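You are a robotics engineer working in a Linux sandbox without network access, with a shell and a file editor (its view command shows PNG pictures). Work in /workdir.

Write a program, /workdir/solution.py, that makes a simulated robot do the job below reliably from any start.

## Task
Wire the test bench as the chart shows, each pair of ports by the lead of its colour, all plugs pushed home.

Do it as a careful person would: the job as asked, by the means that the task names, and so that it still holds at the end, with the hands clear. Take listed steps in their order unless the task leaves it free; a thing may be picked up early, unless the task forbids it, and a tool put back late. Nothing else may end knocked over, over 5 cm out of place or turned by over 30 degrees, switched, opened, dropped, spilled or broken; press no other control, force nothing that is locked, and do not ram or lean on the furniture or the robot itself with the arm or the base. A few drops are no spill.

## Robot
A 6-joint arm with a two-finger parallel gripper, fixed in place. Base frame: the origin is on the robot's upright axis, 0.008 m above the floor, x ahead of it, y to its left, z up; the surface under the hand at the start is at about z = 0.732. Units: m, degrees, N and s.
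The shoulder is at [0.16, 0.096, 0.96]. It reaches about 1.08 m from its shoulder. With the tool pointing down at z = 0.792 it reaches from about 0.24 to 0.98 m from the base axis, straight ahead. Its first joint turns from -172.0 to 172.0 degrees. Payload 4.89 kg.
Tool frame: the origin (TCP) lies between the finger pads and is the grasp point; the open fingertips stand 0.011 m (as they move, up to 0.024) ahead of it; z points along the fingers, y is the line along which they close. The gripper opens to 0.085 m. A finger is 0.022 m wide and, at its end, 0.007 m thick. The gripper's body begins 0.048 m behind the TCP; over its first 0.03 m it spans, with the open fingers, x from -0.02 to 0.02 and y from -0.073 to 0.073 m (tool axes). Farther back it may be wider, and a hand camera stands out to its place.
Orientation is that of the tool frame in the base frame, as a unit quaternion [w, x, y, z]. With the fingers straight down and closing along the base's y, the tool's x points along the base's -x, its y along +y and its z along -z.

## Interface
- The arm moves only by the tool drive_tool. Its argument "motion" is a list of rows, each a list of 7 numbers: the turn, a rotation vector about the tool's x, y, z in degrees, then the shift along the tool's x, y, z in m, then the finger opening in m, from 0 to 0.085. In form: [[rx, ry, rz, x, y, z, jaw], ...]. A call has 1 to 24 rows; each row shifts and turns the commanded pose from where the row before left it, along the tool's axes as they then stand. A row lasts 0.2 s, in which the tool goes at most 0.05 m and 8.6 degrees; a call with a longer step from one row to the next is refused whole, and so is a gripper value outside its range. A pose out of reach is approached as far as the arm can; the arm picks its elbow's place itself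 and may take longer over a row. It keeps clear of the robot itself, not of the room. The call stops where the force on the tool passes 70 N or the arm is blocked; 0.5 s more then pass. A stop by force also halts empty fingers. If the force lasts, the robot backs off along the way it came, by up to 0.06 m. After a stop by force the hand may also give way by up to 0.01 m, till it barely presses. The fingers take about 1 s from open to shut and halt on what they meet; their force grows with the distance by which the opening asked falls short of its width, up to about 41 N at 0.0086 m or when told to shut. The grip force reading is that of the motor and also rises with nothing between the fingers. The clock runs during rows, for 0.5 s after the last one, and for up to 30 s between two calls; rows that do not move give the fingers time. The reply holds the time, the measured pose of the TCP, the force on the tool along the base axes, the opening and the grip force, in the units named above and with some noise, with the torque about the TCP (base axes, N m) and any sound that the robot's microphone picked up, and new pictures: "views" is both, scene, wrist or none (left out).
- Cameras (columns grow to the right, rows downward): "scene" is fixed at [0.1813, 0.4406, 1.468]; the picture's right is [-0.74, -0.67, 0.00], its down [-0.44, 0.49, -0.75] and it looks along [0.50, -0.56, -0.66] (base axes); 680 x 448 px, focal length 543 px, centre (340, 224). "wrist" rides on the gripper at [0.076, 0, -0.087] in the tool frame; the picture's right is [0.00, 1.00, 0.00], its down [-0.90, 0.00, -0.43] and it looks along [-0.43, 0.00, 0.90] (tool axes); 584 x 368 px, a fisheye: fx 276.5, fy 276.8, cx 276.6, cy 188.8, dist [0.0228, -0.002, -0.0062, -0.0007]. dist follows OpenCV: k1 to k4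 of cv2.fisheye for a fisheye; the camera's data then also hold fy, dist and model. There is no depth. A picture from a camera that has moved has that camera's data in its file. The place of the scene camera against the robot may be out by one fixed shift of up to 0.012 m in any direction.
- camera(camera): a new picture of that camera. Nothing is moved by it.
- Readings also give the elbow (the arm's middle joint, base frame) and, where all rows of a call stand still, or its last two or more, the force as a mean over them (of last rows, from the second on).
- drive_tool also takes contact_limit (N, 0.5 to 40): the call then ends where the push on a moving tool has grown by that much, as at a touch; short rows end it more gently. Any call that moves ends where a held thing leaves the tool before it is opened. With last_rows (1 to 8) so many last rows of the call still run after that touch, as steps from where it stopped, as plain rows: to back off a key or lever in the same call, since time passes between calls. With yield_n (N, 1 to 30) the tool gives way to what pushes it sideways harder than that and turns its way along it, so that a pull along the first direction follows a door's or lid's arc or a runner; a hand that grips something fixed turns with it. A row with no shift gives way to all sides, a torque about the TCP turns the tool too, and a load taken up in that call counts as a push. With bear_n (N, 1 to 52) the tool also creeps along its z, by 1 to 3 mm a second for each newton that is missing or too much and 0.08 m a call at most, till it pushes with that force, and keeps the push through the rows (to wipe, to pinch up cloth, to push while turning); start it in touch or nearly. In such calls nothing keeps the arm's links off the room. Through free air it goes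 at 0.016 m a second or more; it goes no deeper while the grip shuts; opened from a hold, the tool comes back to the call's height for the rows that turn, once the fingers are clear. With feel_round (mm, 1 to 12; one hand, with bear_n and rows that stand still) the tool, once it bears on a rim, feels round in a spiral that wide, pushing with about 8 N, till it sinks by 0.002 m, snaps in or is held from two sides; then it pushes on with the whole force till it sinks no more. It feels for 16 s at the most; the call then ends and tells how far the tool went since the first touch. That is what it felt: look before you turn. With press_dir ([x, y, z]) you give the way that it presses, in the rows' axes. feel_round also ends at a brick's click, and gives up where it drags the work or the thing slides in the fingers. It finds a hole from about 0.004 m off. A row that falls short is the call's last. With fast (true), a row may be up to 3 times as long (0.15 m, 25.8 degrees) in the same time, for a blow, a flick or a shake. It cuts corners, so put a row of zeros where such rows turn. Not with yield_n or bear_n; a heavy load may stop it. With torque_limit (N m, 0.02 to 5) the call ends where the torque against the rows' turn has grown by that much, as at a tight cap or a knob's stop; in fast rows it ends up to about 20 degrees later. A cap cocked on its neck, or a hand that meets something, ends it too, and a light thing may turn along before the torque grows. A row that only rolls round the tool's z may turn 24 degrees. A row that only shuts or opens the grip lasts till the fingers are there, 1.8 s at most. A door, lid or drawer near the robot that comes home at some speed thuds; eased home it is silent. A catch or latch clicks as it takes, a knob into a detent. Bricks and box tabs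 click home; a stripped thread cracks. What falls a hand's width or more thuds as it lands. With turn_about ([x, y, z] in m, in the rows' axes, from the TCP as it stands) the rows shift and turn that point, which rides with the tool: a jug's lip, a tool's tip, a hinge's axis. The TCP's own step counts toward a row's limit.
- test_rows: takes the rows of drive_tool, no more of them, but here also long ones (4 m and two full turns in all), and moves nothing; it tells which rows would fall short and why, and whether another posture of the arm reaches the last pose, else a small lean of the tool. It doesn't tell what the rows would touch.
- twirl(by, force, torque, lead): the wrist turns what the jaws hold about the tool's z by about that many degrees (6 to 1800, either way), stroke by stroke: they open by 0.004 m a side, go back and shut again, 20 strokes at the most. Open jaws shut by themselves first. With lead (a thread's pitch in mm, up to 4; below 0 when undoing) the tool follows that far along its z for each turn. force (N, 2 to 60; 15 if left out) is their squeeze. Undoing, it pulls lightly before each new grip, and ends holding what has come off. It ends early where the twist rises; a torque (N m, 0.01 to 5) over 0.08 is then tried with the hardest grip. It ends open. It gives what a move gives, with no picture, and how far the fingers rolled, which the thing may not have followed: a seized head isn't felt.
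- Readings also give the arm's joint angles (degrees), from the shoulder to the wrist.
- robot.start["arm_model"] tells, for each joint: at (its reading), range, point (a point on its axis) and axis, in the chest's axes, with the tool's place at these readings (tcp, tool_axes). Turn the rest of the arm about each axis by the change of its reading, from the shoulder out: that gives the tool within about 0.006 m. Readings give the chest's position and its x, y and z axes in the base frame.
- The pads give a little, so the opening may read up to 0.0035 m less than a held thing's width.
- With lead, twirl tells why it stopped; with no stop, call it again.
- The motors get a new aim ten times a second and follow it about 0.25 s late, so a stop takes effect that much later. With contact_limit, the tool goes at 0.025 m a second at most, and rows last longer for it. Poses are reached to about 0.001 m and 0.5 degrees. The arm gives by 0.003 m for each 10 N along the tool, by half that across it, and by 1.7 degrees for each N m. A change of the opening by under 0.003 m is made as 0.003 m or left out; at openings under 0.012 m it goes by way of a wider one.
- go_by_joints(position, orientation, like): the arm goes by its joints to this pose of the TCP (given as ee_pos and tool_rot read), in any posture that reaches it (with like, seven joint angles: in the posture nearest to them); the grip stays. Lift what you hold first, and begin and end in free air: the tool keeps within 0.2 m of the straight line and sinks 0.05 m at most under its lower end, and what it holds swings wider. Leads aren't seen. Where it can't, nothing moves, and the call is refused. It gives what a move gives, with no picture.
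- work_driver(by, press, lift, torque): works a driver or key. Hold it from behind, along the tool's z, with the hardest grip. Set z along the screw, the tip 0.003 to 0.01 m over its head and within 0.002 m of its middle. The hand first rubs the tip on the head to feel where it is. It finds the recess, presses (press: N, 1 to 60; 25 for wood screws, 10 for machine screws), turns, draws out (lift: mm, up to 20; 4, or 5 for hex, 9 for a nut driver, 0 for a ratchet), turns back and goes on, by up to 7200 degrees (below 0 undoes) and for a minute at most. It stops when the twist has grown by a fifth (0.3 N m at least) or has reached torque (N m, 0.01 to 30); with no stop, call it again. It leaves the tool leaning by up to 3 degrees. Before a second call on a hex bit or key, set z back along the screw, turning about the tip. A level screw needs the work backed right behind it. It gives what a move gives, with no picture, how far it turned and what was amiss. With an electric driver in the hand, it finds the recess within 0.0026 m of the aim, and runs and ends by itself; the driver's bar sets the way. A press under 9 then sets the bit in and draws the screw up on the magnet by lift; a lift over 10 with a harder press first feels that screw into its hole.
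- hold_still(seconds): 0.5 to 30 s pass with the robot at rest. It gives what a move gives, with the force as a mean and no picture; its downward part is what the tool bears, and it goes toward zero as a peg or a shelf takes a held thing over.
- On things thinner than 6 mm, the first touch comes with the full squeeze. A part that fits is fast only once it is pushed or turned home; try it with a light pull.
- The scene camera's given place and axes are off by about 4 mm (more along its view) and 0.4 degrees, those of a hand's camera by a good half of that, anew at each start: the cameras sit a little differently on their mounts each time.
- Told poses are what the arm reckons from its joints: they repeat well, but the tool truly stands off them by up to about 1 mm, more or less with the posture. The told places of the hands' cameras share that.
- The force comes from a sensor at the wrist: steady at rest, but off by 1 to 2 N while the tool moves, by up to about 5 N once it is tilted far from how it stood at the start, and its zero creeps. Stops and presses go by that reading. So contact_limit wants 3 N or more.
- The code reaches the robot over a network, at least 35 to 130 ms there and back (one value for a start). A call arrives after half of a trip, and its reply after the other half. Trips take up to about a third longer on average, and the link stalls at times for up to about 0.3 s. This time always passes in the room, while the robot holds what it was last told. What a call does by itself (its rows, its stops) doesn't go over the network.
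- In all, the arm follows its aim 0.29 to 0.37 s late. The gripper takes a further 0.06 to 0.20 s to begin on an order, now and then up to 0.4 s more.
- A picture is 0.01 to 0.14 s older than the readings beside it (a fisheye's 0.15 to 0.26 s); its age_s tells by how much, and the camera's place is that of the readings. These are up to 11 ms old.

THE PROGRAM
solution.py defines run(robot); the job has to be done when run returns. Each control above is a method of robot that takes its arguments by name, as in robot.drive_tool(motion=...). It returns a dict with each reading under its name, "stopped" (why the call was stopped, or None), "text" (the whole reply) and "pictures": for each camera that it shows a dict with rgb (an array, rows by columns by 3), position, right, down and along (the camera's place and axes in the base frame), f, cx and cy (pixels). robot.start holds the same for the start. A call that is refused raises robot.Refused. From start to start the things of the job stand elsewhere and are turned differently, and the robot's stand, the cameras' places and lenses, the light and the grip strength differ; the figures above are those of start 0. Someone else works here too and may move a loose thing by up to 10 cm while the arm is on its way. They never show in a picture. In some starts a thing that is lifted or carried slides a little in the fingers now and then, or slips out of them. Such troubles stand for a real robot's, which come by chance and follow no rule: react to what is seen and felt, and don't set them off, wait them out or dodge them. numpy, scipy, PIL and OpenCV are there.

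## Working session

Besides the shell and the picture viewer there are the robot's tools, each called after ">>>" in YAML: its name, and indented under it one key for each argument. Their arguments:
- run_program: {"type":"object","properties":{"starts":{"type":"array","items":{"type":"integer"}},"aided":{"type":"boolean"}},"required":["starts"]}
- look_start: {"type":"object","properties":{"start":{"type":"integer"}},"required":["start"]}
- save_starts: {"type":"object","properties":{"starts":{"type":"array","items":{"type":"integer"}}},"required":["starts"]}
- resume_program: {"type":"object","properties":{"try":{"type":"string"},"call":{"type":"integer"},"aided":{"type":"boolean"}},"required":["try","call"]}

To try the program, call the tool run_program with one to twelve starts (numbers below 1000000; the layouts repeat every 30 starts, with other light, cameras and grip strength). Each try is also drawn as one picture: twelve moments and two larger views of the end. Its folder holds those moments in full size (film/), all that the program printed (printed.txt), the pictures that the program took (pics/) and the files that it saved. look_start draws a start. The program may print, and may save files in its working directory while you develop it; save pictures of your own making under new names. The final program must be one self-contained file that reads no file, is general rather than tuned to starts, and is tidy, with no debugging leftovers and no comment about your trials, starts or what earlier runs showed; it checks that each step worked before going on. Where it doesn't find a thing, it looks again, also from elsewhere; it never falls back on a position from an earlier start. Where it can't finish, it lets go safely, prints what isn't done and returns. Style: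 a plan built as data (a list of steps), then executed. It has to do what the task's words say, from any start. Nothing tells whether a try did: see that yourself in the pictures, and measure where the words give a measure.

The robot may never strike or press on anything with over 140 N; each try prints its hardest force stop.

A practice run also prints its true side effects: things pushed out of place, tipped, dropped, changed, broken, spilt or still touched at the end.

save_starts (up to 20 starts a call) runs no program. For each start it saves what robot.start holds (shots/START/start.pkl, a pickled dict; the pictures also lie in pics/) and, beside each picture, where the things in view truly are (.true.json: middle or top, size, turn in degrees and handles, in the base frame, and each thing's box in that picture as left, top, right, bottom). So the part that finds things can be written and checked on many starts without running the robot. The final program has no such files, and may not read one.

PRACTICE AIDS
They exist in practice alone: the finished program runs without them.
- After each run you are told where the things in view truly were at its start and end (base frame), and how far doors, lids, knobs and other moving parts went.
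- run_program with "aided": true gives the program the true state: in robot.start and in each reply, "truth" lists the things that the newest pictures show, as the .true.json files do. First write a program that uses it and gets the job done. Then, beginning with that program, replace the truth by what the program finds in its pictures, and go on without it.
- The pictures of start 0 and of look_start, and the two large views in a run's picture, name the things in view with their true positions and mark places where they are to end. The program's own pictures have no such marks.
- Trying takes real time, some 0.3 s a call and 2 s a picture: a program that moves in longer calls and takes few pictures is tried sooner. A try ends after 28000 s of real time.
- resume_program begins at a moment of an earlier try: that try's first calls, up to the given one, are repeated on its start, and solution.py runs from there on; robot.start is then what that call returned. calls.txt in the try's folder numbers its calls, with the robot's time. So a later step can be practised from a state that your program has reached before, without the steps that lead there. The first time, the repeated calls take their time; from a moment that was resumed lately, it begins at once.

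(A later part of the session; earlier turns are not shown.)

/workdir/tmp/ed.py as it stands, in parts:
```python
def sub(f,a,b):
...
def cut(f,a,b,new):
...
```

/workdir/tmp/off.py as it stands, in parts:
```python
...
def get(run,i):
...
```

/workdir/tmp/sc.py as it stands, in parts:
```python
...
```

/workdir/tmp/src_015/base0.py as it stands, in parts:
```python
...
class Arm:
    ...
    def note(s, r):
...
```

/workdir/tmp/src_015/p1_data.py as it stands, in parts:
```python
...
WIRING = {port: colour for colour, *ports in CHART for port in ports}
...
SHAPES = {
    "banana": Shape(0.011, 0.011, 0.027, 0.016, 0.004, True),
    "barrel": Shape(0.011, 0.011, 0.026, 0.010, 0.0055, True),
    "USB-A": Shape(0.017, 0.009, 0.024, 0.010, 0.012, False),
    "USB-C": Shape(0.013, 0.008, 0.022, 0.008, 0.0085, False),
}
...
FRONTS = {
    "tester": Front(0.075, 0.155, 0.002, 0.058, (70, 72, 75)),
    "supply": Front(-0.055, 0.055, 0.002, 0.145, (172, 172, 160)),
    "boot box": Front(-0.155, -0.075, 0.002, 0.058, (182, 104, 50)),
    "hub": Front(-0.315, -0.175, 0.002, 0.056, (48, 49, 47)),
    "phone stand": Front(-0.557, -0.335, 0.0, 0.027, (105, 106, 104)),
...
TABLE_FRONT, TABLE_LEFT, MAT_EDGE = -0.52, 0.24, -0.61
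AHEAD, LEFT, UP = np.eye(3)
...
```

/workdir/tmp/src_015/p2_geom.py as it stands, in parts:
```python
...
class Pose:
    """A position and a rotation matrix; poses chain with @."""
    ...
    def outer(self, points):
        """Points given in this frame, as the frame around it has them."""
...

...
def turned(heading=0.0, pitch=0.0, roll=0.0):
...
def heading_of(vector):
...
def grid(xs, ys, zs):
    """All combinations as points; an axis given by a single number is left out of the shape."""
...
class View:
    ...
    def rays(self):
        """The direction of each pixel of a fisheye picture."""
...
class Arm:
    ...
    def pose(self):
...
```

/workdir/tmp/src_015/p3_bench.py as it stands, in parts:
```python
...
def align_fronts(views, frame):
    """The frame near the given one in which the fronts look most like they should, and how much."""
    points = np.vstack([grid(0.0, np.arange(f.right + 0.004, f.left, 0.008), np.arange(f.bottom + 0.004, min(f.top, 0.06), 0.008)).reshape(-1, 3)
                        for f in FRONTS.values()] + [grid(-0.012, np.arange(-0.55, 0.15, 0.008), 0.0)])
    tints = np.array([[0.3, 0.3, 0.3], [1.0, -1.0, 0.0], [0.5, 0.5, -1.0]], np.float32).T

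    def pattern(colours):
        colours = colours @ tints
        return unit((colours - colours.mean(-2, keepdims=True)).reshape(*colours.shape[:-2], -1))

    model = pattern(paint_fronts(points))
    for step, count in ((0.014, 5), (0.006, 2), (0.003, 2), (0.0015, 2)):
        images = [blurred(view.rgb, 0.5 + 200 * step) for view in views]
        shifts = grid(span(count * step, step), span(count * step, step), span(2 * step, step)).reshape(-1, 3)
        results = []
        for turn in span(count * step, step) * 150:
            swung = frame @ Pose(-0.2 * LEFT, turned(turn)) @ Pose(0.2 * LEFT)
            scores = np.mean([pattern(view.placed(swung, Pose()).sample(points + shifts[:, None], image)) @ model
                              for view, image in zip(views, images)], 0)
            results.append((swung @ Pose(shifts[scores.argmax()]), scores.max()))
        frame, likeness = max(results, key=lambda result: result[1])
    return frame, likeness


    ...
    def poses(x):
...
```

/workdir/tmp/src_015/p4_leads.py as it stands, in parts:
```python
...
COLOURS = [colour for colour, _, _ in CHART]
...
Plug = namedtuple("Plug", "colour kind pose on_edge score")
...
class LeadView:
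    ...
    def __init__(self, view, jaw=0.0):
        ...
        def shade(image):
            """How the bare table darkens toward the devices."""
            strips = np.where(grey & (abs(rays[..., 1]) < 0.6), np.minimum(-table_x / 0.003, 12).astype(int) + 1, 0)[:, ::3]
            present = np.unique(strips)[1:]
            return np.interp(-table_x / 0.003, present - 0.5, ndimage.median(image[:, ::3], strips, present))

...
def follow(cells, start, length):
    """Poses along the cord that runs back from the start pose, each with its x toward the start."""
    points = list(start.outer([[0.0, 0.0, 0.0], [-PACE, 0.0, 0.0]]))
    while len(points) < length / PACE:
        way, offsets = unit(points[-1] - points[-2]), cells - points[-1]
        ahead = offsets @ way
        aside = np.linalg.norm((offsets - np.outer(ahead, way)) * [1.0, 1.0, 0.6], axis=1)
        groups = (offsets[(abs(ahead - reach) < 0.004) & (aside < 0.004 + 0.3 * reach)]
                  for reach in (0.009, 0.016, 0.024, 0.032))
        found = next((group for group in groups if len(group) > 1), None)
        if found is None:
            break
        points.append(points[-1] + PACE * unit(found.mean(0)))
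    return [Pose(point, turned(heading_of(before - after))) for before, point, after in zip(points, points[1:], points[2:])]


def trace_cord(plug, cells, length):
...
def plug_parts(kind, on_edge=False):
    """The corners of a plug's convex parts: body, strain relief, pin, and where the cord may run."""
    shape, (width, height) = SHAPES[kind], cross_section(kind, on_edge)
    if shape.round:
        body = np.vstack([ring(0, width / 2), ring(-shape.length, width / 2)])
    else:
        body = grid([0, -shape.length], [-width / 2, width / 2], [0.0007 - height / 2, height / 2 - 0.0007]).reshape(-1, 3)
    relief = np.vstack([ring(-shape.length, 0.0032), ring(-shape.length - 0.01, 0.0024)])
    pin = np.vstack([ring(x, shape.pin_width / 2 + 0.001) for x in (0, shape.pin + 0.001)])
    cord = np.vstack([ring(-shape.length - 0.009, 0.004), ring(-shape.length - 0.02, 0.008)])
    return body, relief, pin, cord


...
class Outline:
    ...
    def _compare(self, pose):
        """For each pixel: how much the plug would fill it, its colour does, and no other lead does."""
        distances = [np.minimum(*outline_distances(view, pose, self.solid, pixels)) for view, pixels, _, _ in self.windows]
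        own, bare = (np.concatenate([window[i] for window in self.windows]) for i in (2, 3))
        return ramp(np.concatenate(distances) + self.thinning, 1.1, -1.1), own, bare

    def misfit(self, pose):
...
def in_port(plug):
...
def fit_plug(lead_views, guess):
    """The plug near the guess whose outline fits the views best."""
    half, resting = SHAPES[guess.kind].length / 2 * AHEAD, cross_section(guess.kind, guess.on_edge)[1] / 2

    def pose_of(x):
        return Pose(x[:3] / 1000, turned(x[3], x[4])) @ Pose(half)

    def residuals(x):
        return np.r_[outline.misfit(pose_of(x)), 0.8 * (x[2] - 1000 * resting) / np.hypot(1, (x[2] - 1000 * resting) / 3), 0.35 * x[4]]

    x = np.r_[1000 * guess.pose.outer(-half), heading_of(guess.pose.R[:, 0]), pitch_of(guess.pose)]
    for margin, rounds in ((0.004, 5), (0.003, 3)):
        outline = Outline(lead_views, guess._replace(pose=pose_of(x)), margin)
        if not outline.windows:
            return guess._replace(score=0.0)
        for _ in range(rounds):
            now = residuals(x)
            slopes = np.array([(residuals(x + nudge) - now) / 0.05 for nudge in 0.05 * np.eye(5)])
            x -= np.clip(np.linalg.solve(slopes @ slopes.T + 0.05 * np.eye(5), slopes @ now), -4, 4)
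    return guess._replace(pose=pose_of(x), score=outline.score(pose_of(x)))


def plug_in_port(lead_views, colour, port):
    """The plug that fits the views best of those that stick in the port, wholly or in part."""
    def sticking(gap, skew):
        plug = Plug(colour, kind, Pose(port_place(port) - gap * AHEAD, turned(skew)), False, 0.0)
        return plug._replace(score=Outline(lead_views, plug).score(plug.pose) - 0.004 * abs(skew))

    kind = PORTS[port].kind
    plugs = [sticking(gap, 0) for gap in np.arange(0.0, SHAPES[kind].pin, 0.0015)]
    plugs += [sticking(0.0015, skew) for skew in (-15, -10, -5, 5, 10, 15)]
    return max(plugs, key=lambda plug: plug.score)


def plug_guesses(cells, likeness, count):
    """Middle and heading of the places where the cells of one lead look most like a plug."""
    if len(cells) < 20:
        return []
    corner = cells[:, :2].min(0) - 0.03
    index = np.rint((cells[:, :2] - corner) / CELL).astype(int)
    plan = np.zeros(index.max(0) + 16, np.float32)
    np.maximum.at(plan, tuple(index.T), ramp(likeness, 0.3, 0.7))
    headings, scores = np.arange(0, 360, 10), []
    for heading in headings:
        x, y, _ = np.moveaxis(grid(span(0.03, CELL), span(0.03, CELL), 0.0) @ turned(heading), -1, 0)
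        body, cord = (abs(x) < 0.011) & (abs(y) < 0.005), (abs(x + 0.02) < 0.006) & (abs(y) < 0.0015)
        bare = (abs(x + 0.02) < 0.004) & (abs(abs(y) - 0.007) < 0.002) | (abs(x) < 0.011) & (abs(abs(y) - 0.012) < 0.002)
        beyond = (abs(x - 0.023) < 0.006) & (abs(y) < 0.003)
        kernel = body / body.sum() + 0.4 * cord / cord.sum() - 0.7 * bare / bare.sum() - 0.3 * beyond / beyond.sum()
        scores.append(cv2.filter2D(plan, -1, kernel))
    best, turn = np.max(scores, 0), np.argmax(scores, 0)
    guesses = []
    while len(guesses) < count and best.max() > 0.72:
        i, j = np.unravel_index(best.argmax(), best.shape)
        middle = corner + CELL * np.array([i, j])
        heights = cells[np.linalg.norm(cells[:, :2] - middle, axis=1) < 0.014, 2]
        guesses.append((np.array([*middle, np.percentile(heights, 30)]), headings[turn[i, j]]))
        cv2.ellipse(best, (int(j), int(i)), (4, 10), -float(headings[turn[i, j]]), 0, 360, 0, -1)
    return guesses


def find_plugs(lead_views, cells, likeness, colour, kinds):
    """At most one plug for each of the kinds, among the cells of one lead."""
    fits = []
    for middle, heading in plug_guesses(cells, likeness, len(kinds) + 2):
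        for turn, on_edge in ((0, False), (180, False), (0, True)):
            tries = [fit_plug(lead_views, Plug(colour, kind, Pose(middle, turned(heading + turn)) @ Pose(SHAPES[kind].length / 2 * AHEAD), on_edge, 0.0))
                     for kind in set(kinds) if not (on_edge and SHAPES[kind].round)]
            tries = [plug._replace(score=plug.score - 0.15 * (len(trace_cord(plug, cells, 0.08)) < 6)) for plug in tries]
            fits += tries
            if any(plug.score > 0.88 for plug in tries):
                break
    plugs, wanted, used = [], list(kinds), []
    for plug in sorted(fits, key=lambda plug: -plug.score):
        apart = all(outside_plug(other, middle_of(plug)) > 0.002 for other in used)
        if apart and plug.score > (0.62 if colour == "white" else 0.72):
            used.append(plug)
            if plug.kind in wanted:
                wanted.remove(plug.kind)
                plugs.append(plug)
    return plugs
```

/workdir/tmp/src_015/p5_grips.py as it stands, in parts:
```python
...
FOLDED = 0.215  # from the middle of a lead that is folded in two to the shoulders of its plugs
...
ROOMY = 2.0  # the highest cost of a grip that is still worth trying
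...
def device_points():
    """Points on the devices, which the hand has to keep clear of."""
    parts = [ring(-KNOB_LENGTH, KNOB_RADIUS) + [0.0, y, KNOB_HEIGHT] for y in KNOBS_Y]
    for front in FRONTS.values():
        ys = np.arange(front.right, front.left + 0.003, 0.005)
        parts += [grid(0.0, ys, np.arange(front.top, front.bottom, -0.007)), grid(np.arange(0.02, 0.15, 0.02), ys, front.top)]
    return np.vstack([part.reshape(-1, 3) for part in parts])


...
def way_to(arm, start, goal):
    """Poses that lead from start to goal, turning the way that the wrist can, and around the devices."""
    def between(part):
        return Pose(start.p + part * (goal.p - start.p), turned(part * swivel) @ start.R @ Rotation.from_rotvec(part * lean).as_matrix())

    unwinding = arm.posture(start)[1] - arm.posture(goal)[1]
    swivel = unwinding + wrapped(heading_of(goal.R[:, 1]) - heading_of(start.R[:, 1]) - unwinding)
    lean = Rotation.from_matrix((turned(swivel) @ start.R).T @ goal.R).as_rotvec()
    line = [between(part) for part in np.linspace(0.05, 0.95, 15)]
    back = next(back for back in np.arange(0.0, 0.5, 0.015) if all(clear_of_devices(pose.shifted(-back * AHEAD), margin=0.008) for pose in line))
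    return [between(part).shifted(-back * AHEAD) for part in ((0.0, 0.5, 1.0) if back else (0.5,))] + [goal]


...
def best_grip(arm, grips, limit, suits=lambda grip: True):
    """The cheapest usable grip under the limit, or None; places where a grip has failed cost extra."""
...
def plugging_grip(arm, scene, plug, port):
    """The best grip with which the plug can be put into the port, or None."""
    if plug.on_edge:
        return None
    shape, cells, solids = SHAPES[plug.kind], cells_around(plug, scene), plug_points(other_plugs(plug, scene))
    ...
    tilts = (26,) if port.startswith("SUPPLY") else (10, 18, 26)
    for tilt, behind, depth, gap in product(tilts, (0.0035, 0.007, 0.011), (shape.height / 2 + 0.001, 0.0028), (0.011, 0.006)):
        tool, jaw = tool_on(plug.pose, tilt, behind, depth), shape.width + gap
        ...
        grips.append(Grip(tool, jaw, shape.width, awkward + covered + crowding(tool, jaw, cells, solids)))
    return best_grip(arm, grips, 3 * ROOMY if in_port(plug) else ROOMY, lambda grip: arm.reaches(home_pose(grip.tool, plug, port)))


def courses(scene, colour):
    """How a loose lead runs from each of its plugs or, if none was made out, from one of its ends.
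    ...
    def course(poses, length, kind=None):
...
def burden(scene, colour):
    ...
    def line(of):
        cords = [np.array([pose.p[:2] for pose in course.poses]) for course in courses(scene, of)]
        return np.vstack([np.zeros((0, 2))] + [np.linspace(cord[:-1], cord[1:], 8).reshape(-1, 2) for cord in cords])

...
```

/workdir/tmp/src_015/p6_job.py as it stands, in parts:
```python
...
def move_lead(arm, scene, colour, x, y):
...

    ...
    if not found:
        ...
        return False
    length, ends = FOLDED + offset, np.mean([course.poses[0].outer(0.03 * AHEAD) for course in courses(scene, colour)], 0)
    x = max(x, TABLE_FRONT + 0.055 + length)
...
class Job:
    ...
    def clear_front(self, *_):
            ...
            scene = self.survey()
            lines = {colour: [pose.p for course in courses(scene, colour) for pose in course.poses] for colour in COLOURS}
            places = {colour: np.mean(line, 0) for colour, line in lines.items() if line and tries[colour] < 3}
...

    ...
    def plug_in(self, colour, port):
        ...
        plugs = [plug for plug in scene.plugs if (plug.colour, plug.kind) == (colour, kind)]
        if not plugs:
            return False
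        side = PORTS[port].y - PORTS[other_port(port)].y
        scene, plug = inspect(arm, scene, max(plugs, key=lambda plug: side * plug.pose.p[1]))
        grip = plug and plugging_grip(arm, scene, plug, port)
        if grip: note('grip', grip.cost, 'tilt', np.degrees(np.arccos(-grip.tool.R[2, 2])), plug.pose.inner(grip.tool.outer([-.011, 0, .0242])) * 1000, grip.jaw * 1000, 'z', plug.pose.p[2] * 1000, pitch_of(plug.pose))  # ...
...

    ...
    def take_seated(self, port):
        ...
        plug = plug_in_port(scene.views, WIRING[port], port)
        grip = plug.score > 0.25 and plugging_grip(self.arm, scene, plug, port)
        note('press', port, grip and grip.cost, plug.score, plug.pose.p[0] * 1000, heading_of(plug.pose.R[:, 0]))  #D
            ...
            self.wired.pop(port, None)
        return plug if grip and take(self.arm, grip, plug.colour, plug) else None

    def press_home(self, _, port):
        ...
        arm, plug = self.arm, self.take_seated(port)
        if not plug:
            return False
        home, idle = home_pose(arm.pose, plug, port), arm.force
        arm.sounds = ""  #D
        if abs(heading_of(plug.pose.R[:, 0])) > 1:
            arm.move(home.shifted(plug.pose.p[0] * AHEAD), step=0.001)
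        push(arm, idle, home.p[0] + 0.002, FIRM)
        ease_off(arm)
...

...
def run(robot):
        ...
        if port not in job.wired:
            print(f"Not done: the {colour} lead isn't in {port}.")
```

```bash
cd /workdir/tmp; grep -h " press " ../runs/01[35]_*/notes.txt | awk '{print $(NF-2), $4,$5,$6}' | sort -n | head -8; cat > e1.py <<'E'
from ed import *
f='p3_bench.py'
cut(f,'''    points = np.vstack([grid(0.0, np.arange(f.right''','''    tints =''','''    parts = [grid(-0.012, np.arange(-0.55, 0.15, 0.008), 0.0)]
    for right, left, bottom, top, _ in FRONTS.values():
        ys, zs = np.arange(right + 0.004, left, 0.008), np.arange(bottom + 0.004, min(top, 0.06), 0.008)
        parts.append(grid(0.0, ys, zs).reshape(-1, 3))
    points = np.vstack(parts)
''')
f='p4_leads.py'
cut(f,'''            strips = np.where(grey &''','''            present =''','''            strips = np.minimum(-table_x / 0.003, 12).astype(int) + 1
            strips = np.where(grey & (abs(rays[..., 1]) < 0.6), strips, 0)[:, ::3]
''')
sub(f,'''turned(heading_of(before - after))) for before''','''turned(heading_of(before - after)))
            for before''')
sub(f,'''        body = grid([0, -shape.length], [-width / 2, width / 2], [0.0007 - height / 2, height / 2 - 0.0007]).reshape(-1, 3)
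''','''        top = height / 2 - 0.0007
        body = grid([0, -shape.length], [-width / 2, width / 2], [-top, top]).reshape(-1, 3)
''')
sub(f,'''self.solid, pixels)) for view''','''self.solid, pixels))
                     for view''')
cut(f,'''        return np.r_[outline.misfit(pose_of(x))''','''
    x = np.r_[1000''','''        raised = x[2] - 1000 * resting
        return np.r_[outline.misfit(pose_of(x)), 0.8 * raised / np.hypot(1, raised / 3), 0.35 * x[4]]
''')
sub(f,''' < 0.002) | (abs(x) < 0.011) & (abs(abs(y) - 0.012)''',''' < 0.002)
        bare |= (abs(x) < 0.011) & (abs(abs(y) - 0.012)''')
sub(f,'''among the cells of one lead."""
    fits = []
''','''among the cells of one lead."""
    def fitted(kind, centre, on_edge):
        plug = fit_plug(lead_views, Plug(colour, kind, centre @ Pose(SHAPES[kind].length / 2 * AHEAD), on_edge, 0.0))
        cordless = len(trace_cord(plug, cells, 0.08)) < 6
        return plug._replace(score=plug.score - 0.15 * cordless)

    fits = []
''')
cut(f,'''            tries = [fit_plug(''','''            fits += tries''','''            tries = [fitted(kind, Pose(middle, turned(heading + turn)), on_edge)
                     for kind in set(kinds) if not (on_edge and SHAPES[kind].round)]
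''')
f='p5_grips.py'
cut(f,'''        parts += [grid(0.0, ys''','''    return np.vstack([part''','''        parts.append(grid(0.0, ys, np.arange(front.top, front.bottom, -0.007)))
        parts.append(grid(np.arange(0.02, 0.15, 0.02), ys, front.top))
''')
cut(f,'''        return Pose(start.p + part''','''    unwinding =''','''        attitude = turned(part * swivel) @ start.R @ Rotation.from_rotvec(part * lean).as_matrix()
        return Pose(start.p + part * (goal.p - start.p), attitude)

''')
sub(f,'0.015) if all(clear','0.015)\n                if all(clear')
sub(f,'''    for tilt, behind, depth, gap in product(tilts, (0.0035, 0.007, 0.011), (shape.height / 2 + 0.001, 0.0028), (0.011, 0.006)):''','''    depths = (shape.height / 2 + 0.001, 0.0028)
    for tilt, behind, depth, gap in product(tilts, (0.0035, 0.007, 0.011), depths, (0.011, 0.006)):''')
sub(f,'''    return best_grip(arm, grips, 3 * ROOMY if in_port(plug) else ROOMY, lambda''','''    limit = 3 * ROOMY if in_port(plug) else ROOMY
    return best_grip(arm, grips, limit, lambda''')
f='p6_job.py'
cut(f,'''    length, ends = FOLDED''','''    askew =''','''    length = FOLDED + offset
    x = max(x, TABLE_FRONT + 0.055 + length)
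    ends = np.mean([course.poses[0].outer(0.03 * AHEAD) for course in courses(scene, colour)], 0)
''')
sub(f,'for pose in course.poses] for colour in COLOURS}','for pose in course.poses]\n                     for colour in COLOURS}')
sub(f,'''        if not plugs:
            return False
''','''        if not plugs:
            if plug_in_port(scene.views, colour, port).score > 0.5:
                self.wired[port] = None
            return port in self.wired
''')
sub(f,'''            print(f"Not done: the {colour} lead isn't in {port}.")
''','''            print(f"Not done: the {colour} lead isn't in {port}.")
        elif job.wired[port] != arm.pops:
            print(f"Not done: the {colour} plug in {port} may have come loose.")
''')
E
python3 e1.py; cd ..; ./build.sh dev; cd tmp; cat > t1.py <<'E'
from off import *
for run,i in (('013_start22',8),('015_start30',4),('015_start33',0),('013_start21',25)):
    arm,s,done,L=get(run,i)
    print(run,i,len(s.plugs),[(p[0]+p[-1],p in done,round(plug_in_port(s.views,c,p).score,2)) for p,c in WIRING.items()])
E
python3 t1.py
```

```text
0.45 BOOT BOX -
0.46 BOOT BOX -
0.48 BOOT BOX -
0.48 BOOT BOX -
0.49 SUPPLY - 0.49
0.50 BOOT BOX -
0.50 SUPPLY - 0.23
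0.52 BOOT BOX -
1542 solution.py
013_start22 8 12 [('SV', False, 0.06), ('TV', False, 0.1), ('S-', False, 0.03), ('B-', False, 0.01), ('S+', False, 0.01), ('B+', False, 0.05), ('H3', False, 0.09), ('PA', False, 0.1), ('H1', False, 0.09), ('PB', False, 0.15), ('H4', False, 0.23), ('PC', False, 0.2)]
015_start30 4 12 [('SV', False, 0.0), ('TV', False, 0.09), ('S-', False, 0.0), ('B-', False, 0.0), ('S+', False, 0.03), ('B+', False, 0.0), ('H3', False, 0.02), ('PA', False, 0.05), ('H1', False, 0.01), ('PB', False, 0.02), ('H4', False, 0.2), ('PC', False, 0.11)]
015_start33 0 12 [('SV', False, 0.0), ('TV', False, 0.07), ('S-', False, 0.01), ('B-', False, 0.0), ('S+', False, 0.01), ('B+', False, 0.0), ('H3', False, 0.01), ('PA', False, 0.01), ('H1', False, 0.0), ('PB', False, 0.01), ('H4', False, 0.01), ('PC', False, 0.07)]
013_start21 25 4 [('SV', False, 0.01), ('TV', False, 0.01), ('S-', False, 0.01), ('B-', False, 0.0), ('S+', True, 0.97), ('B+', True, 0.97), ('H3', True, 0.7), ('PA', True, 0.68), ('H1', True, 0.94), ('PB', True, 0.92), ('H4', True, 0.92), ('PC', True, 0.91)]
```

```bash
cd /workdir/tmp; cat > e1.py <<'E'
from ed import *
sub('p4_leads.py','''of those that stick in the port, wholly or in part."""''','''of those that stick in the port, wholly or in part; None if it is empty."""''')
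sub('p4_leads.py','''    return max(plugs, key=lambda plug: plug.score)
''','''    return max((plug for plug in plugs if plug.score > 0.3), key=lambda plug: plug.score, default=None)
''')
f='p6_job.py'
sub(f,'if plug_in_port(scene.views, colour, port).score > 0.5:','if plug_in_port(scene.views, colour, port):')
cut(f,'''        grip = plug.score > 0.25''','''        return plug if grip''','''        if not plug:
            note('EMPTY', port)  #D
            self.wired.pop(port, None)
            return None
        grip = plugging_grip(self.arm, scene, plug, port)
        note('press', port, grip and grip.cost, plug.score, plug.pose.p[0] * 1000, heading_of(plug.pose.R[:, 0]))  #D
''')
E
python3 e1.py; cd ..; ./build.sh dev
```

```text
1544 solution.py
```

>>> run_program:
  starts: [40,41,42,44,46,47,48,49]
  aided: true

```text
start 40: the program ran to its end; ended at 2561 s after 1061 calls; force stops 0; side effects: none; picture: runs/016_start40/film.png
truly, at the start (base frame, m): red test lead middle [0.521, -0.464, 0.752]; red plug middle [0.632, -0.532, 0.755], turned -133.0 degrees; red plug middle [0.596, -0.57, 0.755], turned -133.0 degrees; yellow test lead middle [0.396, -0.505, 0.753]; yellow plug middle [0.513, -0.551, 0.755], turned -118.0 degrees; yellow plug middle [0.495, -0.58, 0.755], turned -118.0 degrees; black test lead middle [0.334, -0.527, 0.752]; black plug middle [0.413, -0.63, 0.755], turned -153.0 degrees; black plug middle [0.367, -0.653, 0.755], turned -154.0 degrees; green test lead middle [0.225, -0.679, 0.751]; green plug middle [0.32, -0.759, 0.754], turned -137.0 degrees; green plug middle [0.281, -0.794, 0.753], turned -137.0 degrees; white test lead middle [0.118, -0.614, 0.752]; white plug middle [0.196, -0.714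, 0.754], turned -154.0 degrees; white plug middle [0.149, -0.736, 0.753], turned -154.0 degrees; blue test lead middle [0.154, -0.776, 0.751]
truly, at the end (base frame, m): red test lead middle [0.463, -0.245, 0.752]; red plug middle [0.569, -0.321, 0.755], turned -152.0 degrees; red plug middle [0.501, -0.376, 0.755], turned -141.0 degrees; yellow test lead middle [0.354, -0.319, 0.752]; yellow plug middle [0.438, -0.404, 0.755], turned -161.0 degrees; yellow plug middle [0.365, -0.46, 0.755], turned -160.0 degrees; black test lead middle [0.245, -0.399, 0.752]; black plug middle [0.331, -0.489, 0.755], turned -158.0 degrees; black plug middle [0.267, -0.538, 0.755], turned -156.0 degrees; green test lead middle [-0.051, -0.682, 0.761]; green plug middle [0.074, -0.739, 0.754], turned -145.0 degrees; white test lead middle [0.24, -0.727, 0.766]; white plug middle [0.354, -0.792, 0.783], turned -144.0 degrees; white plug middle [0.264, -0.859, 0.783], turned -144.0 degrees; blue test lead middle [0.037, -0.546, 0.751]; blue plug middle [0.133, -0.629, 0.754], turned -167.0 degrees
Stopped: dev limit
Not done: the yellow lead isn't in SUPPLY 12 V.
Not done: the yellow lead isn't in TESTER 12 V.
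Not done: the black lead isn't in SUPPLY -.
Not done: the black lead isn't in BOOT BOX -.
Not done: the red lead isn't in SUPPLY +.
Not done: the red lead isn't in BOOT BOX +.
Not done: the blue lead isn't in HUB 1.
Not done: the blue lead isn't in PHONE B.
Not done: the green lead isn't in HUB 4.
Not done: the green lead isn't in PHONE C.

start 41: the program ran to its end; ended at 2575 s after 1177 calls; force stops 0; side effects: none; picture: runs/016_start41/film.png
truly, at the start (base frame, m): red test lead middle [0.597, 0.185, 0.752]; red plug middle [0.717, 0.236, 0.755], turned -79.0 degrees; red plug middle [0.727, 0.185, 0.755], turned -79.0 degrees; yellow test lead middle [0.599, 0.118, 0.753]; yellow plug middle [0.724, 0.147, 0.755], turned -87.0 degrees; yellow plug middle [0.723, 0.096, 0.755], turned -92.0 degrees; black test lead middle [0.541, 0.069, 0.753]; black plug middle [0.668, 0.041, 0.755], turned -113.0 degrees; black plug middle [0.647, -0.007, 0.755], turned -114.0 degrees; green test lead middle [0.478, -0.107, 0.752]; green plug middle [0.598, -0.067, 0.754], turned -78.0 degrees; green plug middle [0.597, -0.089, 0.753], turned -72.0 degrees; white test lead middle [0.568, -0.164, 0.752]; white plug middle [0.689, -0.139, 0.754], turned -89.0 degrees; white plug middle [0.693, -0.191, 0.753], turned -92.0 degrees; blue test lead middle [0.511, -0.323, 0.752]
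truly, at the end (base frame, m): red test lead middle [0.641, 0.082, 0.765]; red plug middle [0.769, 0.098, 0.783], turned -98.0 degrees; red plug middle [0.76, 0.037, 0.783], turned -98.0 degrees; yellow test lead middle [0.661, 0.221, 0.766]; yellow plug middle [0.788, 0.248, 0.783], turned -98.0 degrees; yellow plug middle [0.777, 0.169, 0.783], turned -98.0 degrees; black test lead middle [0.643, 0.084, 0.771]; black plug middle [0.755, 0.002, 0.783], turned 82.0 degrees; black plug middle [0.775, 0.133, 0.783], turned 82.0 degrees; green test lead middle [0.605, -0.252, 0.767]; green plug middle [0.729, -0.156, 0.783], turned -98.0 degrees; green plug middle [0.696, -0.383, 0.783], turned -98.0 degrees; white test lead middle [0.607, -0.166, 0.764]; white plug middle [0.734, -0.124, 0.783], turned -98.0 degrees; white plug middle [0.717, -0.236, 0.783], turned -98.0 degrees; blue test lead middle [0.62, -0.17, 0.77]

start 42: the program ran to its end; ended at 2802 s after 1201 calls; force stops 0; side effects: none; picture: runs/016_start42/film.png
truly, at the start (base frame, m): red test lead middle [0.614, 0.255, 0.742]; red plug middle [0.743, 0.276, 0.745], turned -92.0 degrees; red plug middle [0.741, 0.224, 0.745], turned -92.0 degrees; yellow test lead middle [0.697, 0.16, 0.742]; yellow plug middle [0.817, 0.201, 0.745], turned -83.0 degrees; yellow plug middle [0.824, 0.149, 0.745], turned -83.0 degrees; black test lead middle [0.646, 0.001, 0.743]; black plug middle [0.755, 0.064, 0.745], turned -71.0 degrees; black plug middle [0.776, 0.02, 0.745], turned -77.0 degrees; green test lead middle [0.649, -0.048, 0.743]; green plug middle [0.778, -0.036, 0.744], turned -92.0 degrees; green plug middle [0.765, -0.084, 0.744], turned -94.0 degrees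; white test lead middle [0.728, -0.192, 0.742]; white plug middle [0.848, -0.153, 0.744], turned -84.0 degrees; white plug middle [0.853, -0.205, 0.744], turned -84.0 degrees; blue test lead middle [0.621, -0.349, 0.742]
truly, at the end (base frame, m): red test lead middle [0.732, 0.125, 0.756]; red plug middle [0.854, 0.169, 0.774], turned -86.0 degrees; red plug middle [0.858, 0.107, 0.774], turned -86.0 degrees; yellow test lead middle [0.722, 0.268, 0.756]; yellow plug middle [0.841, 0.319, 0.774], turned -86.0 degrees; yellow plug middle [0.846, 0.24, 0.774], turned -86.0 degrees; black test lead middle [0.733, 0.128, 0.759]; black plug middle [0.852, 0.204, 0.773], turned -86.0 degrees; black plug middle [0.861, 0.072, 0.774], turned -86.0 degrees; green test lead middle [0.767, -0.213, 0.756]; green plug middle [0.869, -0.088, 0.773], turned -85.0 degrees; green plug middle [0.885, -0.317, 0.773], turned -86.0 degrees; white test lead middle [0.751, -0.122, 0.754]; white plug middle [0.867, -0.056, 0.773], turned -86.0 degrees; white plug middle [0.875, -0.169, 0.773], turned -86.0 degrees; blue test lead middle [0.766, -0.125, 0.761]

start 44: the program ran to its end; ended at 2943 s after 1286 calls; force stops 0; side effects: none; picture: runs/016_start44/film.png
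truly, at the start (base frame, m): red test lead middle [0.535, 0.275, 0.748]; red plug middle [0.665, 0.269, 0.751], turned -104.0 degrees; red plug middle [0.652, 0.218, 0.751], turned -104.0 degrees; yellow test lead middle [0.591, -0.039, 0.75]; yellow plug middle [0.67, 0.063, 0.752], turned -47.0 degrees; yellow plug middle [0.701, 0.019, 0.752], turned -49.0 degrees; black test lead middle [0.609, 0.005, 0.749]; black plug middle [0.733, -0.03, 0.751], turned -116.0 degrees; black plug middle [0.709, -0.08, 0.752], turned -117.0 degrees; green test lead middle [0.595, -0.226, 0.748]; green plug middle [0.657, -0.118, 0.75], turned -43.0 degrees; green plug middle [0.698, -0.151, 0.75], turned -44.0 degrees; white test lead middle [0.574, -0.311, 0.75]; white plug middle [0.671, -0.227, 0.751], turned -58.0 degrees; white plug middle [0.69, -0.273, 0.75], turned -62.0 degrees; blue test lead middle [0.695, -0.295, 0.748]
truly, at the end (base frame, m): red test lead middle [0.642, 0.031, 0.762]; red plug middle [0.757, 0.09, 0.78], turned -78.0 degrees; red plug middle [0.77, 0.03, 0.78], turned -78.0 degrees; yellow test lead middle [0.611, 0.169, 0.763]; yellow plug middle [0.721, 0.237, 0.78], turned -78.0 degrees; yellow plug middle [0.738, 0.159, 0.78], turned -78.0 degrees; black test lead middle [0.643, 0.031, 0.768]; black plug middle [0.778, -0.005, 0.78], turned 102.0 degrees; black plug middle [0.749, 0.125, 0.78], turned 102.0 degrees; green test lead middle [0.728, -0.297, 0.763]; green plug middle [0.81, -0.162, 0.78], turned -77.0 degrees; green plug middle [0.859, -0.386, 0.78], turned -78.0 degrees; white test lead middle [0.702, -0.225, 0.761]; white plug middle [0.803, -0.13, 0.779], turned -77.0 degrees; white plug middle [0.827, -0.241, 0.78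], turned -78.0 degrees; blue test lead middle [0.72, -0.223, 0.768]

start 46: the program ran to its end; ended at 3588 s after 1522 calls; force stops 0; side effects: none; picture: runs/016_start46/film.png
truly, at the start (base frame, m): red test lead middle [0.516, 0.414, 0.746]; red plug middle [0.638, 0.369, 0.749], turned -122.0 degrees; red plug middle [0.611, 0.325, 0.749], turned -122.0 degrees; yellow test lead middle [0.491, 0.246, 0.746]; yellow plug middle [0.617, 0.256, 0.749], turned -95.0 degrees; yellow plug middle [0.61, 0.205, 0.749], turned -97.0 degrees; black test lead middle [0.496, 0.16, 0.746]; black plug middle [0.626, 0.136, 0.749], turned -113.0 degrees; black plug middle [0.603, 0.089, 0.749], turned -113.0 degrees; green test lead middle [0.561, 0.101, 0.747]; green plug middle [0.685, 0.082, 0.748], turned -110.0 degrees; green plug middle [0.668, 0.033, 0.748], turned -110.0 degrees; white test lead middle [0.566, -0.071, 0.746]; white plug middle [0.69, -0.099, 0.748], turned -115.0 degrees; white plug middle [0.668, -0.146, 0.748], turned -115.0 degrees; blue test lead middle [0.5, -0.322, 0.746]
truly, at the end (base frame, m): red test lead middle [0.588, 0.175, 0.761]; red plug middle [0.71, 0.212, 0.778], turned -87.0 degrees; red plug middle [0.713, 0.151, 0.778], turned -87.0 degrees; yellow test lead middle [0.58, 0.311, 0.761]; yellow plug middle [0.7, 0.363, 0.778], turned -88.0 degrees; yellow plug middle [0.704, 0.284, 0.778], turned -87.0 degrees; black test lead middle [0.589, 0.174, 0.763]; black plug middle [0.709, 0.248, 0.778], turned -87.0 degrees; black plug middle [0.715, 0.115, 0.778], turned -87.0 degrees; green test lead middle [0.617, -0.165, 0.762]; green plug middle [0.721, -0.045, 0.778], turned -87.0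 degrees; green plug middle [0.732, -0.274, 0.778], turned -87.0 degrees; white test lead middle [0.602, -0.077, 0.759]; white plug middle [0.719, -0.013, 0.778], turned -87.0 degrees; white plug middle [0.725, -0.126, 0.778], turned -87.0 degrees; blue test lead middle [0.617, -0.08, 0.765]

start 47: the program ran to its end; ended at 2674 s after 1212 calls; force stops 0; side effects: none; picture: runs/016_start47/film.png
truly, at the start (base frame, m): red test lead middle [0.555, 0.212, 0.751]; red plug middle [0.684, 0.226, 0.754], turned -96.0 degrees; red plug middle [0.679, 0.174, 0.754], turned -96.0 degrees; yellow test lead middle [0.574, 0.101, 0.751]; yellow plug middle [0.696, 0.136, 0.754], turned -86.0 degrees; yellow plug middle [0.7, 0.084, 0.754], turned -86.0 degrees; black test lead middle [0.544, -0.037, 0.751]; black plug middle [0.657, 0.026, 0.754], turned -73.0 degrees; black plug middle [0.673, -0.024, 0.754], turned -73.0 degrees; green test lead middle [0.545, -0.132, 0.751]; green plug middle [0.669, -0.108, 0.753], turned -91.0 degrees; green plug middle [0.667, -0.16, 0.753], turned -91.0 degrees; white test lead middle [0.639, -0.267, 0.753]; white plug middle [0.74, -0.193, 0.753], turned -68.0 degrees; white plug middle [0.761, -0.24, 0.753], turned -66.0 degrees; blue test lead middle [0.591, -0.276, 0.752]
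truly, at the end (base frame, m): red test lead middle [0.617, 0.066, 0.765]; red plug middle [0.738, 0.112, 0.783], turned -83.0 degrees; red plug middle [0.745, 0.051, 0.783], turned -83.0 degrees; yellow test lead middle [0.601, 0.205, 0.766]; yellow plug middle [0.718, 0.262, 0.783], turned -83.0 degrees; yellow plug middle [0.727, 0.183, 0.783], turned -83.0 degrees; black test lead middle [0.619, 0.067, 0.768]; black plug middle [0.734, 0.148, 0.783], turned -83.0 degrees; black plug middle [0.749, 0.016, 0.783], turned -84.0 degrees; green test lead middle [0.669, -0.268, 0.766]; green plug middle [0.764, -0.143, 0.783], turned -83.0 degrees; green plug middle [0.79, -0.371, 0.783], turned -84.0 degrees; white test lead middle [0.648, -0.179, 0.763]; white plug middle [0.761, -0.112, 0.782], turned -83.0 degrees; white plug middle [0.773, -0.224, 0.783], turned -84.0 degrees; blue test lead middle [0.663, -0.185, 0.769]

start 48: the program ran to its end; ended at 2843 s after 1297 calls; force stops 0; side effects: none; picture: runs/016_start48/film.png
truly, at the start (base frame, m): red test lead middle [0.482, 0.218, 0.749]; red plug middle [0.602, 0.266, 0.752], turned -79.0 degrees; red plug middle [0.612, 0.215, 0.752], turned -80.0 degrees; yellow test lead middle [0.537, 0.143, 0.749]; yellow plug middle [0.663, 0.134, 0.752], turned -106.0 degrees; yellow plug middle [0.649, 0.084, 0.752], turned -106.0 degrees; black test lead middle [0.527, -0.033, 0.749]; black plug middle [0.642, 0.027, 0.752], turned -74.0 degrees; black plug middle [0.656, -0.023, 0.752], turned -74.0 degrees; green test lead middle [0.589, -0.131, 0.749]; green plug middle [0.71, -0.087, 0.751], turned -80.0 degrees; green plug middle [0.711, -0.135, 0.751], turned -83.0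 degrees; white test lead middle [0.555, -0.214, 0.749]; white plug middle [0.669, -0.197, 0.751], turned -99.0 degrees; white plug middle [0.686, -0.238, 0.751], turned -96.0 degrees; blue test lead middle [0.52, -0.34, 0.749]
truly, at the end (base frame, m): red test lead middle [0.595, 0.09, 0.763]; red plug middle [0.716, 0.137, 0.781], turned -84.0 degrees; red plug middle [0.723, 0.076, 0.781], turned -84.0 degrees; yellow test lead middle [0.581, 0.23, 0.764]; yellow plug middle [0.698, 0.286, 0.781], turned -84.0 degrees; yellow plug middle [0.706, 0.208, 0.781], turned -84.0 degrees; black test lead middle [0.597, 0.092, 0.766]; black plug middle [0.713, 0.172, 0.781], turned -84.0 degrees; black plug middle [0.726, 0.04, 0.781], turned -84.0 degrees; green test lead middle [0.643, -0.245, 0.764]; green plug middle [0.74, -0.119, 0.78], turned -84.0 degrees; green plug middle [0.764, -0.347, 0.781], turned -84.0 degrees; white test lead middle [0.624, -0.16, 0.762]; white plug middle [0.737, -0.088, 0.781], turned -84.0 degrees; white plug middle [0.749, -0.2, 0.781], turned -84.0 degrees; blue test lead middle [0.638, -0.16, 0.768]

start 49: the program ran to its end; ended at 2703 s after 1219 calls; force stops 0; side effects: none; picture: runs/016_start49/film.png
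truly, at the start (base frame, m): red test lead middle [0.556, -0.11, 0.735]; red plug middle [0.685, -0.115, 0.738], turned -103.0 degrees; red plug middle [0.673, -0.165, 0.738], turned -103.0 degrees; yellow test lead middle [0.545, -0.228, 0.735]; yellow plug middle [0.668, -0.199, 0.738], turned -88.0 degrees; yellow plug middle [0.67, -0.251, 0.738], turned -88.0 degrees; black test lead middle [0.532, -0.315, 0.735]; black plug middle [0.662, -0.326, 0.738], turned -106.0 degrees; black plug middle [0.647, -0.376, 0.738], turned -106.0 degrees; green test lead middle [0.425, -0.31, 0.735]; green plug middle [0.553, -0.316, 0.737], turned -104.0 degrees; green plug middle [0.537, -0.366, 0.736], turned -105.0 degrees; white test lead middle [0.479, -0.494, 0.735]; white plug middle [0.604, -0.514, 0.737], turned -111.0 degrees; white plug middle [0.585, -0.562, 0.736], turned -111.0 degrees; blue test lead middle [0.379, -0.632, 0.735]
truly, at the end (base frame, m): red test lead middle [0.605, -0.244, 0.749]; red plug middle [0.734, -0.24, 0.766], turned -102.0 degrees; red plug middle [0.721, -0.3, 0.766], turned -102.0 degrees; yellow test lead middle [0.635, -0.108, 0.749]; yellow plug middle [0.764, -0.092, 0.766], turned -102.0 degrees; yellow plug middle [0.747, -0.169, 0.766], turned -102.0 degrees; black test lead middle [0.606, -0.247, 0.752]; black plug middle [0.742, -0.205, 0.766], turned -102.0 degrees; black plug middle [0.714, -0.335, 0.766], turned -102.0 degrees; green test lead middle [0.546, -0.579, 0.75]; green plug middle [0.677, -0.491, 0.766], turned -102.0 degrees; green plug middle [0.628, -0.714, 0.766], turned -102.0 degrees; white test lead middle [0.555, -0.489, 0.747]; white plug middle [0.684, -0.459, 0.766], turned -102.0 degrees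; white plug middle [0.659, -0.57, 0.766], turned -102.0 degrees; blue test lead middle [0.568, -0.497, 0.753]
```

```bash
cd /workdir; python3 tmp/summ.py '016_*' | cut -c1-170; grep -h "shoved\|HEARD\|CRASH" runs/016_*/notes.txt; cd tmp; python3 sc.py 016_start40:0,5,9,10,12,14
```

```text
== 016_start40 2 rounds 2 ok 25 pressed real 3028 s sim 2561.00 maxF [20]
  s0 p36 park red 0.35 1 to -245 150 w2.4 SHORT [-356.4 -536.1 149.5] [-370.0 -525.5  
  s1 p62 park yellow 0.67 6 to -245 15 DOWN2 SHORT [-355.5 -536.8 150.0] [-370.0 -525.5  
  s2 p89 park yellow 0.79 14 to -245 15 w2.4 SHORT [-355.2 -536.2 149.4] [-370.0 -525.5  
  s3 p115 park black 0.80 14 to -245 -118 w2.8 SHORT [-354.9 -536.9 149.5] [-370.0 -525.5  
  s4 p141 park green 0.34 1 to -245 -520 w2.8 SHORT [-345.7 -520.2 220.8] [-398.4 -520.0 SNAG None 2.10 SHORT [-358.1 -518.2 149.9] [-370.0 -525.5  
  s5 p168 park green 0.32 1 to -245 -520 SHORT [-363.5 -523.7 121.4] [-371.0 -517.5 w2.4 SHORT [-370.8 -517.2 98.9] [-346.3 -516.8 SNAG None 2.40 SHORT [-371.2 -517.2 98.
  s6 p196 park green 0.32 1 to -245 -520 SHORT [-364.8 -524.6 117.0] [-370.4 -519.3 w2.4 SHORT [-370.2 -519.0 99.8] [-349.4 -518.3 SNAG None 2.40 SHORT [-370.9 -519.0 99.
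  s7 p224 park white 1.07 1 to -245 -252 w3.2 SHORT [-358.8 -516.7 149.9] [-370.0 -525.5  
  s8 p250 park blue 0.32 1 to -245 -386 w2.8 SHORT [-440.2 -386.1 113.3] [-461.2 -386.0 SNAG None 2.80 SHORT [-440.1 -386.1 113.4] [-440.2 -386.1 SHORT [-402.8 -412.2 163
  s9 p279 park blue 0.97 9 to -245 -386 SHORT [-372.0 -483.1 115.3] [-474.1 -364.4 GONE [102.2 -118.6 90.4] SHORT [-371.9 -483.1 115.3] [-474.1 -364.4 SHORT [-371.6 -483.
  s10 p307 park blue 0.43 1 to -245 -386 SHORT [-370.2 -488.0 116.0] [-476.8 -371.7 GONE [106.6 -116.3 91.1] SHORT [-370.1 -488.1 116.0] [-476.8 -371.7 SHORT [-370.3 -487
  s14 p357 whi/PA 0.87(-62,-375,4) h-16 p1 g0.1/t10/b3 w12.9 +0:1.1 SHORT [-357.5 -516.6 149.7] [-370.0 -525.5 x-0.4 F18 OK
  s15 p385 park green 0.32 1 to -65 -475 SHORT [-365.0 -526.4 115.3] [-370.6 -521.5 w2.4 SHORT [-371.0 -522.4 98.7] [-360.6 -521.4 SNAG None 2.40 SHORT [-370.9 -522.5 98.
  s16 p413 park green 0.32 1 to -65 -475 SHORT [-367.3 -523.8 112.0] [-371.0 -520.5 w2.4 SHORT [-370.8 -520.6 101.6] [-360.5 -520.3 SNAG None 2.40 SHORT [-370.9 -520.9 10
  s17 p440 park green 0.32 1 to -65 -475 SHORT [-365.1 -526.2 113.3] [-372.2 -520.4 w2.4 SHORT [-372.7 -520.7 95.2] [-361.8 -520.0 SNAG None 2.40 SHORT [-372.3 -520.9 94.
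  s18 p468 park green 0.32 1 to -65 -475 SHORT [-365.5 -524.9 113.5] [-372.6 -519.6 w2.4 SHORT [-372.9 -519.2 92.2] [-362.4 -519.4 SNAG None 2.40 SHORT [-372.4 -519.7 91.
  s19 p496 park green 0.32 1 to -65 -475 SHORT [-367.6 -521.2 112.0] [-371.9 -517.9 w2.4 SHORT [-371.6 -518.6 100.0] [-359.9 -518.6 SNAG None 2.40 SHORT [-371.4 -518.5 99
  s20 p523 park green 0.32 1 to -65 -475 SHORT [-366.0 -524.0 113.1] [-372.1 -518.0 w2.4 SHORT [-372.0 -518.8 98.0] [-360.3 -518.5 SNAG None 2.40 SHORT [-372.0 -518.7 98.
  s21 p551 park green 0.32 1 to -65 -475 SHORT [-367.7 -522.0 111.2] [-372.8 -518.0 w2.4 SHORT [-372.8 -517.4 94.1] [-362.4 -517.4 SNAG None 2.40 SHORT [-373.3 -517.6 93.
  s22 p579 park green 0.32 1 to -65 -475 SHORT [-367.2 -521.5 111.6] [-372.7 -517.6 w2.4 SHORT [-373.0 -517.3 90.3] [-361.9 -518.1 SNAG None 2.40 SHORT [-373.2 -517.2 91.
  s23 p606 park green 0.32 1 to -65 -475 SHORT [-368.0 -521.0 111.4] [-372.5 -516.9 w2.4 SHORT [-372.2 -516.7 95.6] [-361.6 -517.5 SNAG None 2.40 SHORT [-372.4 -516.3 95.
  s24 p634 park green 0.32 1 to -65 -475 SHORT [-366.7 -520.5 111.2] [-372.4 -516.6 w2.4 SHORT [-372.2 -516.6 96.2] [-362.0 -517.2 SNAG None 2.40 SHORT [-371.9 -517.4 96.
  s25 p662 park blue 0.47 6 to -65 -160 SHORT [-372.4 -489.4 106.9] [-478.3 -379.2 GONE [105.8 -110.2 82.0] SHORT [-372.3 -488.9 106.7] [-478.3 -379.2 SHORT [-372.4 -489.
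  s26 p689 park blue 0.99 17 to -65 -160 SHORT [-370.5 -479.2 118.3] [-469.4 -357.4 GONE [98.9 -121.8 93.4] SHORT [-370.3 -479.3 118.3] [-469.4 -357.4 SHORT [-370.4 -479.
  s27 p717 park blue 0.97 14 to -65 -160 SHORT [-368.8 -498.8 117.1] [-477.4 -387.7 GONE [108.6 -111.1 92.1] SHORT [-368.6 -498.8 116.9] [-477.4 -387.7 SHORT [-369.3 -499
== 016_start41 12 rounds 12 ok 24 pressed real 3229 s sim 2574.70 maxF [21, 21, 20]
  s4 p135 park yellow 1.70 25 to -245 -252 w3.3 SHORT [-434.4 -252.7 60.0] [-434.1 -252.0  
  s5 p160 park black 0.46 1 to -245 -118 w3.6 SHORT [-457.9 -118.0 55.9] [-461.2 -118.0  
== 016_start42 12 rounds 12 ok 24 pressed real 3332 s sim 2801.60 maxF [21, 20, 23]
  s12 p229 gre/PC 0.95(-78,-502,4) h-31 p0 g0.1/t10/b3 w12.8 +0:1.7 +2:1.0 -2:0.2 x-0.2 F16 OK
== 016_start44 12 rounds 12 ok 27 pressed real 3512 s sim 2942.60 maxF [21, 22]
  s4 p135 park white 0.38 1 to -245 15 w3.6 SHORT [-441.4 15.0 53.0] [-441.2 16.0  
  s7 p191 park white 1.58 34 to -65 -320 w3.6 SNAG stopped in row 1: the FAIL lay_out 1  
  s8 p217 park white 1.58 34 to -65 -320 w3.6 SNAG stopped in row 1: the FAIL lay_out 2  
  s36 p455 press HUB 4 0.43 0.91 -1.50 0.00 DOWN2 FAIL press_home 1  
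== 016_start46 12 rounds 12 ok 31 pressed real 4120 s sim 3587.70 maxF [21, 22]
  s3 p110 park black 0.34 1 to -245 -118 w3.0 SHORT [-423.2 -118.5 60.7] [-421.2 -118.0 SNAG None 3.00 SHORT [-423.2 -118.5 60.6] [-423.2 -118.5  
  s4 p136 park black 1.13 22 to -245 -118 DOWN8  
  s5 p162 park black 1.43 30 to -245 -118 w1.9 SHORT [-425.6 -117.4 62.8] [-424.1 -118.0 SNAG None 0.80  
  s6 p188 park white 0.35 1 to -245 -386 w1.9 SHORT [-461.8 -385.3 50.2] [-461.2 -386.0  
  s7 p213 park red 2.21 46 to -245 -252 w2.7 SHORT [-411.9 -250.7 69.0] [-409.0 -252.0 SNAG None 1.90 SHORT [-411.9 -250.7 69.0] [-411.9 -250.7  
  s8 p239 park red 2.89 65 to -245 -252 DOWN7  
  s9 p265 park red 3.21 73 to -245 -252 w2.3 SHORT [-409.9 -252.5 66.5] [-408.9 -252.0 SNAG None 1.50 SHORT [-409.9 -252.5 66.6] [-409.9 -252.5  
  s17 p342 park blue 0.98 6 to -65 -160 w0.0 FAIL lay_out 1  
  s26 p498 park black 2.23 49 to -65 60 DOWN6 FAIL lay_out 1  
  s27 p524 park black 2.38 54 to -65 60 DOWN4 FAIL lay_out 2  
== 016_start47 12 rounds 12 ok 25 pressed real 3250 s sim 2674.10 maxF [22]
  s4 p135 park yellow 0.36 1 to -245 15 w3.2 SHORT [-443.7 15.5 55.6] [-446.2 16.0  
  s6 p184 park white 5.92 137 to -65 -320 w0.0 FAIL lay_out 1  
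  s7 p210 park white None FAIL lay_out 2  
== 016_start48 12 rounds 12 ok 27 pressed real 3500 s sim 2842.50 maxF [20, 22, 20, 19]
  s3 p110 park black 0.32 1 to -245 -118 w3.2 SHORT [-415.8 -116.3 67.8] [-411.2 -118.0 SNAG None 3.20 SHORT [-415.9 -116.4 68.0] [-415.8 -116.3  
  s4 p136 park black 1.74 38 to -245 -118 w3.2 SHORT [-417.1 -118.8 69.4] [-414.0 -118.0 SNAG None 2.80 SHORT [-417.1 -118.8 69.4] [-417.1 -118.8  
  s5 p162 park black 2.70 62 to -245 -118 DOWN4  
  s6 p188 park yellow 0.34 1 to -245 15 w3.2 SHORT [-440.7 17.0 56.9] [-441.2 16.0  
  s7 p213 park green 0.32 1 to -245 -252 w3.2 SHORT [-454.6 -252.4 54.9] [-456.2 -252.0  
  s24 p374 park yellow 0.37 1 to -65 100 DOWN5 FAIL lay_out 1  
== 016_start49 12 rounds 12 ok 25 pressed real 3336 s sim 2703.30 maxF [22]
  s2 p85 park red 0.74 9 to -245 150 w3.2 SHORT [-463.7 151.8 50.8] [-464.1 150.0  
  s5 p160 park black 0.84 14 to -245 15 w3.2 SHORT [-448.9 15.4 53.5] [-449.1 16.0  
  s17 p281 park red 1.81 38 to -65 -66 w3.2 SNAG stopped in row 1: the FAIL lay_out 1  
```

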